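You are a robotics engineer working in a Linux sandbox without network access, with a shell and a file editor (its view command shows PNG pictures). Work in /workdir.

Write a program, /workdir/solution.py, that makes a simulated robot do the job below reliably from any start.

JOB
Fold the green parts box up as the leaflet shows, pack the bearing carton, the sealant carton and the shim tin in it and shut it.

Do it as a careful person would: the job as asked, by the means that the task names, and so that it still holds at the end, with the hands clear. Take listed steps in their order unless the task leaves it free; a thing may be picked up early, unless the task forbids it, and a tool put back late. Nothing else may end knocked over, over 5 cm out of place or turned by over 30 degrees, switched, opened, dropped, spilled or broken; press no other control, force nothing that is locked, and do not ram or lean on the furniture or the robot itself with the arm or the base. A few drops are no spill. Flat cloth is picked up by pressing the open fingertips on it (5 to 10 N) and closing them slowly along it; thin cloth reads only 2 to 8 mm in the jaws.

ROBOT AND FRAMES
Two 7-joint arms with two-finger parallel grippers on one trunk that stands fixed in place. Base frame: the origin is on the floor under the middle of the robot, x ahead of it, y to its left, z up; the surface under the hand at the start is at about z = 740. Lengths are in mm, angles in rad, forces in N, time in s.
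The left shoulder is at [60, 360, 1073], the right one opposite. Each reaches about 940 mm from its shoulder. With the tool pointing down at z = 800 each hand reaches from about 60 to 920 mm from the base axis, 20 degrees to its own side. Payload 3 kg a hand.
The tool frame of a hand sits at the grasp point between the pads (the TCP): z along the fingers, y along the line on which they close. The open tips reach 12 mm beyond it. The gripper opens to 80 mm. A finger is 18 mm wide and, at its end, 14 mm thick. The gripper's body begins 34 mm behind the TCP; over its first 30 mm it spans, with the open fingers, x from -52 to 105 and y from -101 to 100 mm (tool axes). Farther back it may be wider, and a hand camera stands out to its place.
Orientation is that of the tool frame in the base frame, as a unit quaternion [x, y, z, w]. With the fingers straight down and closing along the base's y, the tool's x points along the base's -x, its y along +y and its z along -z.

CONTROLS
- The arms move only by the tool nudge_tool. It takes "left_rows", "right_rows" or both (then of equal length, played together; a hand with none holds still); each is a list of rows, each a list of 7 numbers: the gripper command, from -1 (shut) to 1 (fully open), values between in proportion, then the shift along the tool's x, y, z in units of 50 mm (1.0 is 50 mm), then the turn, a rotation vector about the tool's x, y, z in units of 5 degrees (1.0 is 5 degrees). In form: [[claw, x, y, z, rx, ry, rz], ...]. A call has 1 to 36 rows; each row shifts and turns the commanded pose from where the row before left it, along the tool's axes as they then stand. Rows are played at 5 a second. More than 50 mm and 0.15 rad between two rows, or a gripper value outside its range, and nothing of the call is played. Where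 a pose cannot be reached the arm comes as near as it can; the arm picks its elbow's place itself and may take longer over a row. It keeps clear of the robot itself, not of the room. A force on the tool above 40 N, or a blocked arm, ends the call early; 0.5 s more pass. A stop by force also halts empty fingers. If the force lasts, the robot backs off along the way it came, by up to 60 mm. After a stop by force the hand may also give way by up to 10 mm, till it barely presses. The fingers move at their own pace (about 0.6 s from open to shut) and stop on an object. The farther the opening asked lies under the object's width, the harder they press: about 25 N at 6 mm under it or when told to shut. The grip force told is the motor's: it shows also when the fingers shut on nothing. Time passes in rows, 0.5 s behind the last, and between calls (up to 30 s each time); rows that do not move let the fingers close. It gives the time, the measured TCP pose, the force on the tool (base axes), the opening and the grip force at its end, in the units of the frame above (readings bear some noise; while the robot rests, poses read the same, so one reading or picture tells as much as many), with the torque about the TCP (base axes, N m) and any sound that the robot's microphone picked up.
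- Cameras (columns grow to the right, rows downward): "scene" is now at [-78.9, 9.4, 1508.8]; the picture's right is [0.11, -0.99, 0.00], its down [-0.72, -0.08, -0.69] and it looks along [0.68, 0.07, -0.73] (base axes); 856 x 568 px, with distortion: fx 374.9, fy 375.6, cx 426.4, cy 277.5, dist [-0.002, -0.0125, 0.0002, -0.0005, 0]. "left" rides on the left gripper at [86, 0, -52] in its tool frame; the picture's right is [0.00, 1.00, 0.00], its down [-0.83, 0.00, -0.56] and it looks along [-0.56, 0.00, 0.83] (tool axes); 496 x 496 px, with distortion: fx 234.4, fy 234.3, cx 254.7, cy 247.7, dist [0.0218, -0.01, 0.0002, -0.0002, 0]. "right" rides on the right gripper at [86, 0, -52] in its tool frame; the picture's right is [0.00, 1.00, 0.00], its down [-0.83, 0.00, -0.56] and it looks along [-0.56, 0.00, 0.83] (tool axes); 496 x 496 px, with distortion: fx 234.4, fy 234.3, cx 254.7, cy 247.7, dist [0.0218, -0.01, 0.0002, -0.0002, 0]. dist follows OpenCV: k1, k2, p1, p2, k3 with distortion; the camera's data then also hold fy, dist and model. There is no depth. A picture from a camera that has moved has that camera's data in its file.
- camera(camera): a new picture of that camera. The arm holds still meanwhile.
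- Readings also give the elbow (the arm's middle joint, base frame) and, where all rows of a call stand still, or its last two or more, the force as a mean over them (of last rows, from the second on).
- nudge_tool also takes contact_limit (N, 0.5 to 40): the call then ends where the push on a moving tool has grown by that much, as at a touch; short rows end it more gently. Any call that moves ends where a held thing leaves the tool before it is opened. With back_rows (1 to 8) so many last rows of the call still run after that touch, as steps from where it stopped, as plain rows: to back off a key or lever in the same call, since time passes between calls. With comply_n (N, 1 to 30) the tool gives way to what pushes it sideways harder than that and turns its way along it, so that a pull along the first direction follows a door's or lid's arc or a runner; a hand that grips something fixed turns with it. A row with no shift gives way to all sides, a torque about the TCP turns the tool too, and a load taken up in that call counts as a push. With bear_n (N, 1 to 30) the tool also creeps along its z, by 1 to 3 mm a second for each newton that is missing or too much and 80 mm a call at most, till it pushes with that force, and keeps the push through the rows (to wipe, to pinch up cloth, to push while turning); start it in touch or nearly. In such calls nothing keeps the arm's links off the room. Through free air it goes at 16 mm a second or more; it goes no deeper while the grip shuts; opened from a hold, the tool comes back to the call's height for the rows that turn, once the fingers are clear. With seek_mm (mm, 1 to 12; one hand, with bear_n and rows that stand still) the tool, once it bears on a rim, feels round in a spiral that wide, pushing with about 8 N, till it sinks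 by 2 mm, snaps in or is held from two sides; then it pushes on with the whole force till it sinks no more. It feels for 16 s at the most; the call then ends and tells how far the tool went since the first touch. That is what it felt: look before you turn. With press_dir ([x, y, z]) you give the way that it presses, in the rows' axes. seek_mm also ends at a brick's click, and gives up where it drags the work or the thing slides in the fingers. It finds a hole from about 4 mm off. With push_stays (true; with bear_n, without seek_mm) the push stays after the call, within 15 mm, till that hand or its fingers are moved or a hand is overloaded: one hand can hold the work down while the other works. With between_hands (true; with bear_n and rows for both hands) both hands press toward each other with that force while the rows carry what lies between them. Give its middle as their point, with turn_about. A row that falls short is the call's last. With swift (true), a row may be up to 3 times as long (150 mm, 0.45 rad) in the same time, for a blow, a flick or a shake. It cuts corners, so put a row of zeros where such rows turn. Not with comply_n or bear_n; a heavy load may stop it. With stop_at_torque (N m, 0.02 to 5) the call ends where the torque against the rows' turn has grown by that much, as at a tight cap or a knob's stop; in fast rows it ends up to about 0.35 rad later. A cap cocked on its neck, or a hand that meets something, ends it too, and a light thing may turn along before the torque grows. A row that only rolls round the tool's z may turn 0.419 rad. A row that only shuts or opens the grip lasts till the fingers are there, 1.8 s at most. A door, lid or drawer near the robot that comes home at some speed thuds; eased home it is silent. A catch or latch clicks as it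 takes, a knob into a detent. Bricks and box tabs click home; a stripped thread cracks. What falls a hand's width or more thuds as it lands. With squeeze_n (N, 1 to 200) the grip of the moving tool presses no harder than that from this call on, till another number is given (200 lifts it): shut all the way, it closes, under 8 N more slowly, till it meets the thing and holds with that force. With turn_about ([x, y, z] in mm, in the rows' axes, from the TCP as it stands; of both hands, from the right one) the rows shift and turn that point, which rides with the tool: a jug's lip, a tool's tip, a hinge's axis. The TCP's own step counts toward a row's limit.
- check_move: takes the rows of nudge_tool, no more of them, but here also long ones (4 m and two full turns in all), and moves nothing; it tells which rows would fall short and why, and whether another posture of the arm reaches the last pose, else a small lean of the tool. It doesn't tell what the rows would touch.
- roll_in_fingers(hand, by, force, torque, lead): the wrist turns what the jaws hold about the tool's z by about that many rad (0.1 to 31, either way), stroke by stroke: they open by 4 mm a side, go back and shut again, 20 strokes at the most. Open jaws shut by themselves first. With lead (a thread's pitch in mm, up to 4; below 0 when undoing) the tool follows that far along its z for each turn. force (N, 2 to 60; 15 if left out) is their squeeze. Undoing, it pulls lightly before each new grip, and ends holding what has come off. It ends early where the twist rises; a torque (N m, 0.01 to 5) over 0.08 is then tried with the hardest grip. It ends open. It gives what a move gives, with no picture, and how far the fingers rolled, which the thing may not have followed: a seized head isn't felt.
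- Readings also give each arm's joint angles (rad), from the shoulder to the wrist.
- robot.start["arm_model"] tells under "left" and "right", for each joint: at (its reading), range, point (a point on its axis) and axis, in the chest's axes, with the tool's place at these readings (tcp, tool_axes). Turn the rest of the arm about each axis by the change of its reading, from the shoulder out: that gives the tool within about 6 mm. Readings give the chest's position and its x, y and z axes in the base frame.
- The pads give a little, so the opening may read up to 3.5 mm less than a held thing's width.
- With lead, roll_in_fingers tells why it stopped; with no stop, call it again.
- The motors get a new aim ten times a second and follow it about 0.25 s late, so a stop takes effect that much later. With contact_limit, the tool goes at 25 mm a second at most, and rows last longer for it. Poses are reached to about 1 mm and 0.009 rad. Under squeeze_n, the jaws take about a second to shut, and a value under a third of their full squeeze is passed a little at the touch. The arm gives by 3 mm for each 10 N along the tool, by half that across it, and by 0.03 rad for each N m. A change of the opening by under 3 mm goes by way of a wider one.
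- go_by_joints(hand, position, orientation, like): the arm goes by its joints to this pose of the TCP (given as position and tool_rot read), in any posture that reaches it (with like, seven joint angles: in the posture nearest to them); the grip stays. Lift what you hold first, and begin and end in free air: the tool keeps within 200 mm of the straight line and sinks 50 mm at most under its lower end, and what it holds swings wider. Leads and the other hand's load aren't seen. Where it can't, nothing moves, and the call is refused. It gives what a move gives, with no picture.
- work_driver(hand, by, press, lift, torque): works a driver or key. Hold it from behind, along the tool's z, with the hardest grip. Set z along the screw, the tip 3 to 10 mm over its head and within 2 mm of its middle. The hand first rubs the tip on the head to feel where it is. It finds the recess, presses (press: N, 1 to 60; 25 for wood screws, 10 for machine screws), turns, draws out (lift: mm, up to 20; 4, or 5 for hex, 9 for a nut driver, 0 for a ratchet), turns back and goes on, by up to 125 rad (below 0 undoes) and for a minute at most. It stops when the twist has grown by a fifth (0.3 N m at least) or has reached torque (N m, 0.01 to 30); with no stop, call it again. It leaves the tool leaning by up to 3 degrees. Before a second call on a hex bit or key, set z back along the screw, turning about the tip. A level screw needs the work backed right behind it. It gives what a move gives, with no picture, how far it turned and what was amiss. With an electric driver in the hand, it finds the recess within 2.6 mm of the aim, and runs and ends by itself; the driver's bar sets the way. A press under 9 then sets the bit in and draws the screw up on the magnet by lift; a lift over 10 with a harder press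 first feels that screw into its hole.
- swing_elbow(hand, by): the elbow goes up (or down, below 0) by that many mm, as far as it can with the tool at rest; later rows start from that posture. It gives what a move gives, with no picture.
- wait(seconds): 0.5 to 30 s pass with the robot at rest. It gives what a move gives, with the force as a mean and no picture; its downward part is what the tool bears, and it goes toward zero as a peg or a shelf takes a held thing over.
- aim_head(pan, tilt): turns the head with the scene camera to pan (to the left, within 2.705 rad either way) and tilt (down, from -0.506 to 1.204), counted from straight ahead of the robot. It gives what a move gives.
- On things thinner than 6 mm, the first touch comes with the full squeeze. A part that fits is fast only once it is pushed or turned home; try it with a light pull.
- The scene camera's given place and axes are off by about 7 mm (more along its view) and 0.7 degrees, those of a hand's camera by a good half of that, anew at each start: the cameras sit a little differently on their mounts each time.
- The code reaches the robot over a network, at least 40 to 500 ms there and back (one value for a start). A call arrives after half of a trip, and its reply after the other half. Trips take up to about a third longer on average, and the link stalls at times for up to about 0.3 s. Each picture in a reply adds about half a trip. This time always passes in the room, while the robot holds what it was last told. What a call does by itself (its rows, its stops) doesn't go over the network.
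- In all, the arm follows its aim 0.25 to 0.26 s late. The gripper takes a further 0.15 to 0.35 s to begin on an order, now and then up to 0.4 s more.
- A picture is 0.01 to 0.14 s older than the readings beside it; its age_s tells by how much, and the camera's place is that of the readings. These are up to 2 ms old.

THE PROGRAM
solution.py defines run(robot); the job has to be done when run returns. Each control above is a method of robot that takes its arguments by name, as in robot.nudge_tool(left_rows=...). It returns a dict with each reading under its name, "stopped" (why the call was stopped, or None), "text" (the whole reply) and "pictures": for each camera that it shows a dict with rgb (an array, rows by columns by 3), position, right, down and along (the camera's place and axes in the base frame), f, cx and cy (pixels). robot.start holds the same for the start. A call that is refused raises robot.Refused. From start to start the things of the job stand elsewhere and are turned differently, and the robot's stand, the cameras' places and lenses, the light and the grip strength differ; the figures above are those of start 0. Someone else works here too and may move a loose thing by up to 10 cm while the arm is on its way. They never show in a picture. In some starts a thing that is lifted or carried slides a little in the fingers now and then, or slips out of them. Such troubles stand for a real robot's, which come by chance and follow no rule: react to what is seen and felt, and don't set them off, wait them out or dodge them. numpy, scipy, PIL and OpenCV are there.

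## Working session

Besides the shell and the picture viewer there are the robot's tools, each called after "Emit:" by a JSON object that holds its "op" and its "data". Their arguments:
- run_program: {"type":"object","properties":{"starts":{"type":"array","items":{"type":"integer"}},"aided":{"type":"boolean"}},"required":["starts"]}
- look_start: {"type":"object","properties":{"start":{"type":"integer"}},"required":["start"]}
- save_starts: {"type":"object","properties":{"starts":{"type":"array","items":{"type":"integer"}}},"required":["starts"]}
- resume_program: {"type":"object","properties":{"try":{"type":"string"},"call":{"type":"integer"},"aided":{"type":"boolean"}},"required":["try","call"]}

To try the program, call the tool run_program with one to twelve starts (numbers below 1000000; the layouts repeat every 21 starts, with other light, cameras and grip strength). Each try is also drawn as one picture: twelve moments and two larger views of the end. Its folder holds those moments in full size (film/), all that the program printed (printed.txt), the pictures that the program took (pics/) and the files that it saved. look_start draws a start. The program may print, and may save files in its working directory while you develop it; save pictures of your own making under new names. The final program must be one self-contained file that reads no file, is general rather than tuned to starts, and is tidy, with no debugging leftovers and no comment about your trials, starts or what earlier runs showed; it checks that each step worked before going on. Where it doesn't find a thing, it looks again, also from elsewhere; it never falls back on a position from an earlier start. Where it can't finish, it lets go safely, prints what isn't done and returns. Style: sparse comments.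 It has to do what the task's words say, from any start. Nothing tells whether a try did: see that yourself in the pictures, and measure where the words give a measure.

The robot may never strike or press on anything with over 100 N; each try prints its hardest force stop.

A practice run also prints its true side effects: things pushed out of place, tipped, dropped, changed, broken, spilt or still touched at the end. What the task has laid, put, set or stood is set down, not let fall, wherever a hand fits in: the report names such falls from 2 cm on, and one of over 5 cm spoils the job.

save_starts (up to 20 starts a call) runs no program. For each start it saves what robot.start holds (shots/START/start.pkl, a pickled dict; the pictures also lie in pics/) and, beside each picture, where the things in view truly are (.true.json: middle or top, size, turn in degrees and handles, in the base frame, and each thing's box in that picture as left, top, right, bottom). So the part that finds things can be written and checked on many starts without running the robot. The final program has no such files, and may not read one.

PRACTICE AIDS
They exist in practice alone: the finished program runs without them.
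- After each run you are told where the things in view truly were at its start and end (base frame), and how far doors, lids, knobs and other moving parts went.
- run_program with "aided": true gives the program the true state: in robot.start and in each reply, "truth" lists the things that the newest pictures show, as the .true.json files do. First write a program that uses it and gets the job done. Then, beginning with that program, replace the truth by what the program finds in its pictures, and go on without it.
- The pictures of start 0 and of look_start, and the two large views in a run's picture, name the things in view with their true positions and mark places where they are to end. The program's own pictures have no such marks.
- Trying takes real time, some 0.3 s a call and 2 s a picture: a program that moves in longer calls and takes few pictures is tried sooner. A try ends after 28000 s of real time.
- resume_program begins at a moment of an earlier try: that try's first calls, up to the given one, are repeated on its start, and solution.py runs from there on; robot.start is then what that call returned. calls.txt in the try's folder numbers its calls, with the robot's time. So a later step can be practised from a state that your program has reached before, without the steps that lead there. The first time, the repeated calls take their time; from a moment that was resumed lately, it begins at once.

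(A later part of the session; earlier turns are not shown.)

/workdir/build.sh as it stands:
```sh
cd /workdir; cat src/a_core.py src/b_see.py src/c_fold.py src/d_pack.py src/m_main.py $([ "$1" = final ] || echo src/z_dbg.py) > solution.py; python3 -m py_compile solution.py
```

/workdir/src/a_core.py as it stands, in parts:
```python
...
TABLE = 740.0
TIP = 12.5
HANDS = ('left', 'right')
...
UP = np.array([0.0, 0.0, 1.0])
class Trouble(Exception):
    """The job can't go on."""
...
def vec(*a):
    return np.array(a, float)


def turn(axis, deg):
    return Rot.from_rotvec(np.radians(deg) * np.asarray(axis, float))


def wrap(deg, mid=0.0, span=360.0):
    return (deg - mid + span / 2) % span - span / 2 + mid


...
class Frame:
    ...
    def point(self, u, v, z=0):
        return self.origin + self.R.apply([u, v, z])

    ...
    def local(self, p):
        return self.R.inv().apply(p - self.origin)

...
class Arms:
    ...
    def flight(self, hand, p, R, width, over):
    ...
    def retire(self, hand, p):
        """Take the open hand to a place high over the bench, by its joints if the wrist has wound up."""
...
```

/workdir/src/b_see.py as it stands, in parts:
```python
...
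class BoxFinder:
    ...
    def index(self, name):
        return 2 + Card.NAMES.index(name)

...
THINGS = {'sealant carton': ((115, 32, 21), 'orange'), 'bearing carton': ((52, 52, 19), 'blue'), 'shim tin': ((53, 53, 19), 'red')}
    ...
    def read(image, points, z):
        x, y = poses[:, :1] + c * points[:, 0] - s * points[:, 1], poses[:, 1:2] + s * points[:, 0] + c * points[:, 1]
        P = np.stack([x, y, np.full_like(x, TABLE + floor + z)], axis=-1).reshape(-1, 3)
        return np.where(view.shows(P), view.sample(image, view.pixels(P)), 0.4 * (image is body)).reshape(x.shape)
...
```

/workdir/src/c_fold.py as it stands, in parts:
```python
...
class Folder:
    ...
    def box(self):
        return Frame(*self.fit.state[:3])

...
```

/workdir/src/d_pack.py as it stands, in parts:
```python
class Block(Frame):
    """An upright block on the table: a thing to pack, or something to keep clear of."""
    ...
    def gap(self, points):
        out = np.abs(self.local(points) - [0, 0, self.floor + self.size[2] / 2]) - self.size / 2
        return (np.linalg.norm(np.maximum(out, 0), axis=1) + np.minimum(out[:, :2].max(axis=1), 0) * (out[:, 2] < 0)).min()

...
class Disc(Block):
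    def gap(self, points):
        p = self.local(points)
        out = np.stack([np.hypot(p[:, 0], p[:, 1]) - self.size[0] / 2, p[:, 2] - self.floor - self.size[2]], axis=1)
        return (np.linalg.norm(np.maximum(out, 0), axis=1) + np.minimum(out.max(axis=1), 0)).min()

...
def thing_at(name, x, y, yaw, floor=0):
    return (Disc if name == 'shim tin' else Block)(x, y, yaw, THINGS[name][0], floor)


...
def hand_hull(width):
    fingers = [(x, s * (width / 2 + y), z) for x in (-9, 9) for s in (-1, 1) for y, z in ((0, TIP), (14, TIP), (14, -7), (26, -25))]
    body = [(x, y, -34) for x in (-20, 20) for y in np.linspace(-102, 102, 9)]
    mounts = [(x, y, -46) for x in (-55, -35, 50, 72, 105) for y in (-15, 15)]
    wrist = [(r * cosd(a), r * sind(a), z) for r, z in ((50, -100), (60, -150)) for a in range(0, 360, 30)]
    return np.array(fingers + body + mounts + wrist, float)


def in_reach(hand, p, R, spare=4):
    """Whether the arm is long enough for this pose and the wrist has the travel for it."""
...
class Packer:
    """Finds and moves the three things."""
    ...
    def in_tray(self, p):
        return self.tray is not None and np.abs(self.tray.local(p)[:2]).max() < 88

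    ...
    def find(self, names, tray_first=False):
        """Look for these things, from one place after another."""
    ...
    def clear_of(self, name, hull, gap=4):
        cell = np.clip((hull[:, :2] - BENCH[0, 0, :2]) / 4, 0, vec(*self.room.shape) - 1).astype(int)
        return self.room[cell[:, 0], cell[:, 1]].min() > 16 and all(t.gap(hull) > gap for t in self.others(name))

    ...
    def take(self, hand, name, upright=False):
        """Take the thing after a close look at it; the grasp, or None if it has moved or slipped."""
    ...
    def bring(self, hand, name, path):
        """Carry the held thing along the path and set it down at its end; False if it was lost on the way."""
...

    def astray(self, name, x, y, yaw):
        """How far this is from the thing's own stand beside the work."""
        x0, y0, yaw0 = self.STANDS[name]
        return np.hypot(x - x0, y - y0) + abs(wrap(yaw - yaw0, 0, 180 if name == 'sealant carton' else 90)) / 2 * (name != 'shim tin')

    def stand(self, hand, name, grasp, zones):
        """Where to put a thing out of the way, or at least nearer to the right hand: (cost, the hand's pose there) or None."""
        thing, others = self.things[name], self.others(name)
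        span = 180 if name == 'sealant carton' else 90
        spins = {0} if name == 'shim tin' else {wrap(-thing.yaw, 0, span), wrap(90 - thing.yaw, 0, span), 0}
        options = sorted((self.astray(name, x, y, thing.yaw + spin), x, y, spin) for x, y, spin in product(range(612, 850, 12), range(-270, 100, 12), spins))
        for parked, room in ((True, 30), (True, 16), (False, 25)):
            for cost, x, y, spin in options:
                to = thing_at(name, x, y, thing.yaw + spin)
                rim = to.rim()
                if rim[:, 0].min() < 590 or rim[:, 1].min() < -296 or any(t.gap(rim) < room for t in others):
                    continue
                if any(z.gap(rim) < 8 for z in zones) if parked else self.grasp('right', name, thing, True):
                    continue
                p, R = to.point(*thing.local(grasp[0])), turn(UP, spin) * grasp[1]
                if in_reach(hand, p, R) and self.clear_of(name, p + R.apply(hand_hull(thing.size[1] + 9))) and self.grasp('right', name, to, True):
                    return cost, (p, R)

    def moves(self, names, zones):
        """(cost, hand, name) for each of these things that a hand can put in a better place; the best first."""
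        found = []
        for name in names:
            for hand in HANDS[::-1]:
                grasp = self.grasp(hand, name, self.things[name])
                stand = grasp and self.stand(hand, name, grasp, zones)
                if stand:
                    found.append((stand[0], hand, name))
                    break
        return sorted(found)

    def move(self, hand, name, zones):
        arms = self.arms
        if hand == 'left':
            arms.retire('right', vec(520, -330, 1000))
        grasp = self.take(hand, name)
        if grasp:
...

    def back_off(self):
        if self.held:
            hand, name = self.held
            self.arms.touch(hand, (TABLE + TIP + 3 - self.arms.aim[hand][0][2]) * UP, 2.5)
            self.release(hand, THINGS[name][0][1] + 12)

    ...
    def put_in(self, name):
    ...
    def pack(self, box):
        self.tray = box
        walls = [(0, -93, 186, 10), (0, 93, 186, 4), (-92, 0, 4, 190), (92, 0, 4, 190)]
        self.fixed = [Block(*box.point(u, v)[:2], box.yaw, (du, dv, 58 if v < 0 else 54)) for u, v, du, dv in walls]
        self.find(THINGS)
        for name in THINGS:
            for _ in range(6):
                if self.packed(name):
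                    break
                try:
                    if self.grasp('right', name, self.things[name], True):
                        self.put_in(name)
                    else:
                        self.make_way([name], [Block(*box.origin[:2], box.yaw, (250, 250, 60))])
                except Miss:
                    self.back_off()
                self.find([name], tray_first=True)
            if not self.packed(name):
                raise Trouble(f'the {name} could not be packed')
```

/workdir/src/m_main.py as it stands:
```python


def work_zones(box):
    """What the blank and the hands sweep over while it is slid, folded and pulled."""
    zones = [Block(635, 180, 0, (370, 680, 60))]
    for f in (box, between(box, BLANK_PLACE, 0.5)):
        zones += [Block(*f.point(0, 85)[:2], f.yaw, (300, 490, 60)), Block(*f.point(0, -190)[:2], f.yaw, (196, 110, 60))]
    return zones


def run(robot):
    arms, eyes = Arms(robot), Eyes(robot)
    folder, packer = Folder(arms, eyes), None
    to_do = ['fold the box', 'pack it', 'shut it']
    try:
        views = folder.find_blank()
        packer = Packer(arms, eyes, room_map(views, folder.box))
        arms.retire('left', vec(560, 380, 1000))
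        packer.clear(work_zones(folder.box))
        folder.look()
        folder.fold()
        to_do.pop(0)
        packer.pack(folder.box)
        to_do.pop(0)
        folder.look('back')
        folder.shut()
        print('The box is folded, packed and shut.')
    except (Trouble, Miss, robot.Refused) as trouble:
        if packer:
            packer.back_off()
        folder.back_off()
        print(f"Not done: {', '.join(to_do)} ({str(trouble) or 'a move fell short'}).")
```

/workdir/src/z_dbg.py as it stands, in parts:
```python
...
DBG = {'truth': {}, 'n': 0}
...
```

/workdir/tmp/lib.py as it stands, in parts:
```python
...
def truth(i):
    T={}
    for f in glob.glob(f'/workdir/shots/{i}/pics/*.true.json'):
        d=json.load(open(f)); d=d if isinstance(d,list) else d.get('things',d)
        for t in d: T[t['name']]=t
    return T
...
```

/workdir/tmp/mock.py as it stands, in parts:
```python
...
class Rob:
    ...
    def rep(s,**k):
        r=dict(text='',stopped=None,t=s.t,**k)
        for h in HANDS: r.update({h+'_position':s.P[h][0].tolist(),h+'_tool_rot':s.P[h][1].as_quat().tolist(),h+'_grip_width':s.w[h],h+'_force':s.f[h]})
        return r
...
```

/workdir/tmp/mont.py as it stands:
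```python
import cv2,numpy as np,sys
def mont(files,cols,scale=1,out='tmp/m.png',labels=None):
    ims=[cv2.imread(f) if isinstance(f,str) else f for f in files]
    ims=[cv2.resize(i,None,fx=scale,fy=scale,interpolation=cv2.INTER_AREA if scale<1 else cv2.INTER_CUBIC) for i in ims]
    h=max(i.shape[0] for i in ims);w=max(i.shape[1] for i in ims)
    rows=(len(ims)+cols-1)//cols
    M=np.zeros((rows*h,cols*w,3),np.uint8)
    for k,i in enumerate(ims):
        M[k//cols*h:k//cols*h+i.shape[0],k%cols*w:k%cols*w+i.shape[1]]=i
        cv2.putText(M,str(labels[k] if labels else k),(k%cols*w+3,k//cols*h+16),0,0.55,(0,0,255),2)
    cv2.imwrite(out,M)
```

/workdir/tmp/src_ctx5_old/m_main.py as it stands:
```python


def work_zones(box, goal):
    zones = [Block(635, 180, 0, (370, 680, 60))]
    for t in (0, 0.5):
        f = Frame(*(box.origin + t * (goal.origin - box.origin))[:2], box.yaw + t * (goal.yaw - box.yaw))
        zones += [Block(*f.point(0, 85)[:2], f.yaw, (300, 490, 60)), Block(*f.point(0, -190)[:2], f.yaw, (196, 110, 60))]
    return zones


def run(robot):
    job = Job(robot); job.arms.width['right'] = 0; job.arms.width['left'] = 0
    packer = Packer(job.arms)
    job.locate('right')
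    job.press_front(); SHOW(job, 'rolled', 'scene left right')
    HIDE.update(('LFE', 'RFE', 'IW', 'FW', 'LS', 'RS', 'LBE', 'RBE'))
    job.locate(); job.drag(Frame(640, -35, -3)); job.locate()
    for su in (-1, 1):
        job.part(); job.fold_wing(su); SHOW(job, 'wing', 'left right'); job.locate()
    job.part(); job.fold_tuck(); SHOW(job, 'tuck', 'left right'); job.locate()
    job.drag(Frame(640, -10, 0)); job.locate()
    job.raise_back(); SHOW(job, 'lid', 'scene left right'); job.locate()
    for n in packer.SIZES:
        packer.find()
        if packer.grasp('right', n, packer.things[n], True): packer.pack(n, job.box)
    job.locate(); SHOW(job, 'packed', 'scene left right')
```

```bash
cd /workdir && sed -i "s/h+'_force':s.f\[h\]})/h+'_force':s.f[h],h+'_joint angles':[0]*7})/" tmp/mock.py && python3 tmp/mock.py 0 1 2 3 4 5 6 7 8 9 10 11 12 13 14 15 16 17 18 19 2>&1 | paste - - | cut -c1-200
```

```text
0 The box is folded, packed and shut.	    296 857 5s ['ra0', 'ri0', 'ra0', 'ra0', 'ra0', 'ri0'] []
1 The box is folded, packed and shut.	    281 826 5s ['ri0', 'ra0', 'ra0', 'ra0', 'ri0'] []
2 The box is folded, packed and shut.	    266 795 5s ['ra0', 'ra0', 'ra0', 'ri0'] []
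3 Not done: fold the box, pack it, shut it (the bearing carton lies where it cannot be moved).	    19 43 13s ['ri35'] []
4 The box is folded, packed and shut.	    281 828 8s ['ra0', 'ra0', 'ra0', 'ra0', 'ri0'] []
5 The box is folded, packed and shut.	    296 866 8s ['ra0', 'ra0', 'ri40', 'ra0', 'ra0', 'ri0'] []
6 The box is folded, packed and shut.	    311 896 10s ['ra0', 'ri0', 'ra40', 'ra0', 'ra0', 'ra0', 'ri0'] []
7 The box is folded, packed and shut.	    296 859 6s ['ra0', 'ra0', 'ri0', 'ra0', 'ra0', 'ri0'] []
8 The box is folded, packed and shut.	    296 864 7s ['ri0', 'ra0', 'ra0', 'ra5', 'ra0', 'ri0'] []
9 The box is folded, packed and shut.	    296 856 6s ['ra10', 'ra0', 'ri0', 'ra0', 'ra0', 'ri0'] []
10 The box is folded, packed and shut.	    266 793 7s ['ra28', 'ra0', 'ra0', 'ri0'] []
11 The box is folded, packed and shut.	    296 858 8s ['ra0', 'ra0', 'ri0', 'ra0', 'ra0', 'ri0'] []
12 The box is folded, packed and shut.	    296 856 8s ['ra0', 'ra0', 'ri0', 'ra0', 'ra0', 'ri0'] []
13 The box is folded, packed and shut.	    281 828 8s ['ra10', 'ri0', 'ra0', 'ra0', 'ri0'] []
14 The box is folded, packed and shut.	    281 826 5s ['ri0', 'ra0', 'ra0', 'ra0', 'ri0'] []
15 The box is folded, packed and shut.	    281 825 6s ['ra0', 'ra20', 'ra0', 'ra0', 'ri0'] []
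16 The box is folded, packed and shut.	    296 857 9s ['ra0', 'ri20', 'ra10', 'ra0', 'ra0', 'ri0'] []
17 The box is folded, packed and shut.	    296 857 10s ['ra0', 'ra10', 'ri10', 'ra0', 'ra0', 'ri0'] []
18 The box is folded, packed and shut.	    311 895 14s ['ra0', 'ri10', 'ra40', 'ra0', 'ra0', 'ra0', 'ri0'] []
19 The box is folded, packed and shut.	    281 826 8s ['ri0', 'ra0', 'ra0', 'ra0', 'ri0'] []
```

```bash
cd /workdir && python3 - <<'EOF'
import sys; sys.path.insert(0,'tmp')
from lib import *
for i in range(20):
    T=truth(i); b=T['green parts box']
    print(i,'box',b['centre'][:2],b['yaw'],*[(n[:3],*T[n]['centre'][:2],round(T[n]['yaw'])) for n in THINGS], [(n[:12],t['centre'][:2]) for n,t in T.items() if 'leaf' in n] if i==3 else '')
EOF
cut -c1-200 runs/038_start3/printed.txt | head -12
```

```text
0 box [683.0, 203.0] -16.0 ('sea', 765.0, -95.0, -109) ('bea', 581.0, -30.0, 120) ('shi', 614.0, -155.0, 31) 
1 box [653.0, 104.0] -15.0 ('sea', 621.0, -254.0, -156) ('bea', 791.0, -126.0, -171) ('shi', 682.0, -146.0, -31) 
2 box [682.0, 163.0] 4.0 ('sea', 574.0, -72.0, 82) ('bea', 619.0, -213.0, -179) ('shi', 826.0, -283.0, -15) 
3 box [713.0, 41.0] -1.0 ('sea', 629.0, -271.0, 36) ('bea', 582.0, -162.0, 28) ('shi', 930.0, -207.0, -5) []
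4 box [718.0, 161.0] -8.0 ('sea', 818.0, -137.0, 145) ('bea', 707.0, -130.0, 48) ('shi', 815.0, -269.0, 160) 
5 box [704.0, 273.0] 19.0 ('sea', 726.0, -88.0, 59) ('bea', 578.0, 50.0, -155) ('shi', 903.0, -90.0, -134) 
6 box [707.0, 368.0] 6.0 ('sea', 850.0, 75.0, 167) ('bea', 634.0, 63.0, -98) ('shi', 755.0, -35.0, 65) 
7 box [677.0, 252.0] -18.0 ('sea', 759.0, -120.0, 41) ('bea', 627.0, 6.0, -129) ('shi', 715.0, 4.0, 60) 
8 box [662.0, 212.0] 20.0 ('sea', 797.0, -155.0, 109) ('bea', 658.0, -197.0, -42) ('shi', 569.0, -96.0, 148) 
9 box [657.0, 243.0] 10.0 ('sea', 632.0, -89.0, -68) ('bea', 821.0, -80.0, -153) ('shi', 729.0, -87.0, -113) 
10 box [645.0, 199.0] -2.0 ('sea', 870.0, -15.0, 166) ('bea', 709.0, -209.0, -118) ('shi', 820.0, -253.0, -165) 
11 box [731.0, 233.0] 7.0 ('sea', 570.0, -160.0, 88) ('bea', 734.0, -72.0, 59) ('shi', 642.0, -54.0, -46) 
12 box [747.0, 283.0] -5.0 ('sea', 755.0, -84.0, -136) ('bea', 616.0, -78.0, -137) ('shi', 756.0, 32.0, 44) 
13 box [700.0, 177.0] 13.0 ('sea', 842.0, -138.0, 157) ('bea', 737.0, -258.0, 177) ('shi', 639.0, -94.0, -170) 
14 box [720.0, 140.0] -7.0 ('sea', 536.0, -19.0, -93) ('bea', 663.0, -193.0, -168) ('shi', 793.0, -182.0, -152) 
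15 box [719.0, 216.0] -2.0 ('sea', 882.0, -72.0, 161) ('bea', 764.0, -140.0, 80) ('shi', 661.0, -195.0, -94) 
16 box [672.0, 168.0] 15.0 ('sea', 585.0, -222.0, 135) ('bea', 735.0, -124.0, -14) ('shi', 887.0, -165.0, 84) 
17 box [721.0, 313.0] 0.0 ('sea', 862.0, -66.0, 38) ('bea', 710.0, -45.0, -135) ('shi', 759.0, 72.0, -58) 
18 box [662.0, 396.0] -1.0 ('sea', 604.0, -45.0, -19) ('bea', 882.0, -38.0, 172) ('shi', 777.0, 24.0, -44) 
19 box [690.0, 216.0] 23.0 ('sea', 735.0, -230.0, -63) ('bea', 620.0, -81.0, 28) ('shi', 775.0, -49.0, -76) 
t13 L1 q0.98 [713.1  40.8  -0.5] err [ 0.1 -0.2  0.5] 
  mounts [-1.47, 1.41, -1.24, -0.21, -0.28, 0.1] [3.97, 1.32, -4.05, 0.06, -0.25, -0.32]
t39 take bear right [ 581.4 -162.1  760.5] lean [-0. -0.] 51.8
  brought True [ 744.  -246.   760.5]
  off bearing carton [ 4.1 -1.1 -0.3]
t71 take shim right [ 923.8 -207.4  759.4] lean [-35.   0.] 52.1
  brought True [ 834.  -246.   759.4]
t96 L2 q0.98 [713.4  40.9  -0.5] err [ 0.4 -0.1  0.5] 
t112 L3 q0.98 [639.7 129.4  -2.1] err [-0.3 -0.6 -0.1] 
t170 L4 q0.95 [641.2 127.9   2. ] err [ 0.2 -0.1 -0. ] LS=86/86
t229 L5 q0.92 [638.  128.4   3.6] err [-0.   0.4  0.6] RS=87/87
t282 L6 q0.92 [637.4 128.1   3.8] err [-0.6  0.1 -0.2] LBE=82/83 RBE=82/82
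```

```bash
cd /workdir && python3 - <<'EOF'
def rep(a,b):
    global s
    assert s.count(a)==1,a
    s=s.replace(a,b)
p='src/d_pack.py'; s=open(p).read()
old=s[s.index("    def astray(self"):s.index("    def back_off(self):")]
new='''    def astray(self, name, x, y, yaw):
        """How far this is from the thing's own stand beside the work."""
        x0, y0, yaw0 = self.STANDS[name]
        return np.hypot(x - x0, y - y0) + abs(wrap(yaw - yaw0, 0, 180 if name == 'sealant carton' else 90)) / 2 * (name != 'shim tin')

    def stand(self, hand, name, grasp, zones):
        """Where to put a thing out of the zones, or at least in easy reach: (cost, the thing there, the hand's pose) or None."""
        thing, others = self.things[name], self.others(name)
        span = 180 if name == 'sealant carton' else 90
        spins = {0} if name == 'shim tin' else {wrap(-thing.yaw, 0, span), wrap(90 - thing.yaw, 0, span), 0}
        options = sorted((self.astray(name, x, y, thing.yaw + spin), x, y, spin) for x, y, spin in product(range(612, 850, 12), range(-270, 100, 12), spins))
        for avoided, room in ((zones, 30), (zones, 16), (zones[:1], 25)):
            for cost, x, y, spin in options:
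                to = thing_at(name, x, y, thing.yaw + spin)
                rim = to.rim()
                if rim[:, 0].min() < 590 or rim[:, 1].min() < -296 or any(z.gap(rim) < 8 for z in avoided) or any(t.gap(rim) < room for t in others):
                    continue
                p, R = to.point(*thing.local(grasp[0])), turn(UP, spin) * grasp[1]
                if in_reach(hand, p, R) and self.clear_of(name, p + R.apply(hand_hull(thing.size[1] + 9))) and self.grasp('right', name, to, True):
                    return cost, to, (p, R)

    def awkward(self, names, zones=()):
        """Those of the things that lie in the zones or where the right hand can't take them upright."""
        return [n for n in names if any(z.gap(self.things[n].rim()) < 0 for z in zones) or not self.grasp('right', n, self.things[n], True)]

    def next_move(self, pending, zones, depth):
        """(hand, name) for the first of so many moves after which nothing is pending, or None."""
        names, moves = pending(), []
        for name in names if len(names) == depth else THINGS if len(names) < depth else ():
            thing = self.things[name]
            for hand in () if self.in_tray(thing.origin) else HANDS[::-1]:
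                grasp = self.grasp(hand, name, thing)
                stand = grasp and self.stand(hand, name, grasp, zones)
                if stand and (name in names or stand[0] + 15 < self.astray(name, *thing.origin[:2], thing.yaw)):
                    moves.append((stand[0], name, hand, stand[1]))
                    break
        for _, name, hand, to in sorted(moves):
            thing, self.things[name] = self.things[name], to
            works = not pending() or self.next_move(pending, zones, depth - 1)
            self.things[name] = thing
            if works:
                return hand, name

    def make_way(self, pending, zones):
        arms = self.arms
        move = next(filter(None, (self.next_move(pending, zones, depth) for depth in range(1, 6))), None)
        if not move:
            raise Trouble(f'the {pending()[0]} lies where it cannot be moved')
        hand, name = move
        if hand == 'left':
            arms.retire('right', vec(520, -330, 1000))
        grasp = self.take(hand, name)
        if grasp:
            p, R = (self.stand(hand, name, grasp, zones) or [grasp[:2]])[-1]
            self.bring(hand, name, [q[:2] for q in arms.flight(hand, p + 30 * UP, R, 0, p[2] - TABLE - TIP + 30)] + [(p, R)])
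        if hand == 'left':
            arms.retire('left', vec(520, 330, 1000))

    def clear(self, zones):
        """Make room for folding; the first zone is the blank itself."""
        for _ in range(12):
            self.find(THINGS)
            if not self.awkward(THINGS, zones):
                return
            try:
                self.make_way(lambda: self.awkward(THINGS, zones), zones)
            except Miss:
                self.back_off()
        raise Trouble('no room could be made for folding')

'''
rep(old,new)
rep("""                    if self.grasp('right', name, self.things[name], True):
                        self.put_in(name)
                    else:
                        self.make_way([name], [Block(*box.origin[:2], box.yaw, (250, 250, 60))])
""","""                    if self.awkward([name]):
                        self.make_way(lambda: self.awkward([name]), [Block(*box.point(0, 130)[:2], box.yaw, (250, 510, 60))])
                    else:
                        self.put_in(name)
""")
open(p,'w').write(s)
p='src/m_main.py'; s=open(p).read()
rep("""    zones = [Block(635, 180, 0, (370, 680, 60))]
""","""    zones = []
""")
rep("    return zones\n","    return zones + [Block(635, 180, 0, (370, 680, 60))]\n")
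open(p,'w').write(s)
EOF
sh build.sh; python3 tmp/mock.py 2>&1 | paste - - | cut -c1-200
```

```text
0 The box is folded, packed and shut.	    296 857 6s ['ra0', 'ri0', 'ra0', 'ra0', 'ra0', 'ri0'] []
1 The box is folded, packed and shut.	    281 826 9s ['ri0', 'ra0', 'ra0', 'ra0', 'ri0'] []
2 The box is folded, packed and shut.	    266 795 4s ['ra0', 'ra0', 'ra0', 'ri0'] []
3 The box is folded, packed and shut.	    281 830 8s ['ra0', 'ri35', 'ra0', 'ra0', 'ri0'] []
4 The box is folded, packed and shut.	    281 828 5s ['ra0', 'ra0', 'ra0', 'ra0', 'ri0'] []
5 The box is folded, packed and shut.	    296 866 10s ['ra0', 'ra0', 'ri40', 'ra0', 'ra0', 'ri0'] []
6 The box is folded, packed and shut.	    296 867 14s ['ra0', 'ra40', 'ri0', 'ra0', 'ra0', 'ri0'] []
7 The box is folded, packed and shut.	    296 859 5s ['ra0', 'ra0', 'ri0', 'ra0', 'ra0', 'ri0'] []
8 The box is folded, packed and shut.	    296 864 9s ['ri0', 'ra0', 'ra0', 'ra5', 'ra0', 'ri0'] []
9 The box is folded, packed and shut.	    296 856 8s ['ra10', 'ra0', 'ri0', 'ra0', 'ra0', 'ri0'] []
10 The box is folded, packed and shut.	    266 793 8s ['ra28', 'ra0', 'ra0', 'ri0'] []
11 The box is folded, packed and shut.	    296 858 6s ['ra0', 'ra0', 'ri0', 'ra0', 'ra0', 'ri0'] []
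12 The box is folded, packed and shut.	    296 856 5s ['ra0', 'ra0', 'ri0', 'ra0', 'ra0', 'ri0'] []
13 The box is folded, packed and shut.	    281 828 7s ['ra10', 'ri0', 'ra0', 'ra0', 'ri0'] []
14 The box is folded, packed and shut.	    281 826 6s ['ri0', 'ra0', 'ra0', 'ra0', 'ri0'] []
15 The box is folded, packed and shut.	    281 825 6s ['ra0', 'ra20', 'ra0', 'ra0', 'ri0'] []
16 The box is folded, packed and shut.	    296 857 10s ['ra0', 'ri20', 'ra10', 'ra0', 'ra0', 'ri0'] []
17 The box is folded, packed and shut.	    296 857 8s ['ra0', 'ra10', 'ri10', 'ra0', 'ra0', 'ri0'] []
18 The box is folded, packed and shut.	    296 866 15s ['ra0', 'ra40', 'ri10', 'ra0', 'ra0', 'ri0'] []
19 The box is folded, packed and shut.	    281 826 7s ['ri0', 'ra0', 'ra0', 'ra0', 'ri0'] []
```

```bash
cd /workdir && sed -n '1,3p;40,44p' runs/038_start10/calls.txt | cut -c1-200; cat >> src/z_dbg.py <<'EOF'


def _pinit(self, *a, old=Packer.__init__):
    old(self, *a); DBG['packer'] = self
Packer.__init__ = _pinit


def _report(self, tag, before, old=REPORT):
    old(self, tag, before)
    P = DBG.get('packer')
    json.dump(dict(t=self.arms.reply['t'], state=self.fit.state.tolist(), mounts={k: v.tolist() for k, v in self.eyes.mounts.items()}, clicks=self.arms.clicks,
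                   things={n: [*t.origin[:2], t.yaw, t.floor] for n, t in (P.things if P else {}).items()}), open('state%02d.json' % DBG['n'], 'w'))
REPORT = _report
EOF
sh build.sh
```

```text
1 0.5 s camera
2 1.2 s camera
3 1.8 s camera
40 84.5 s nudge_tool
41 86.0 s nudge_tool
42 87.6 s nudge_tool
43 90.3 s nudge_tool
44 92.5 s nudge_tool
```

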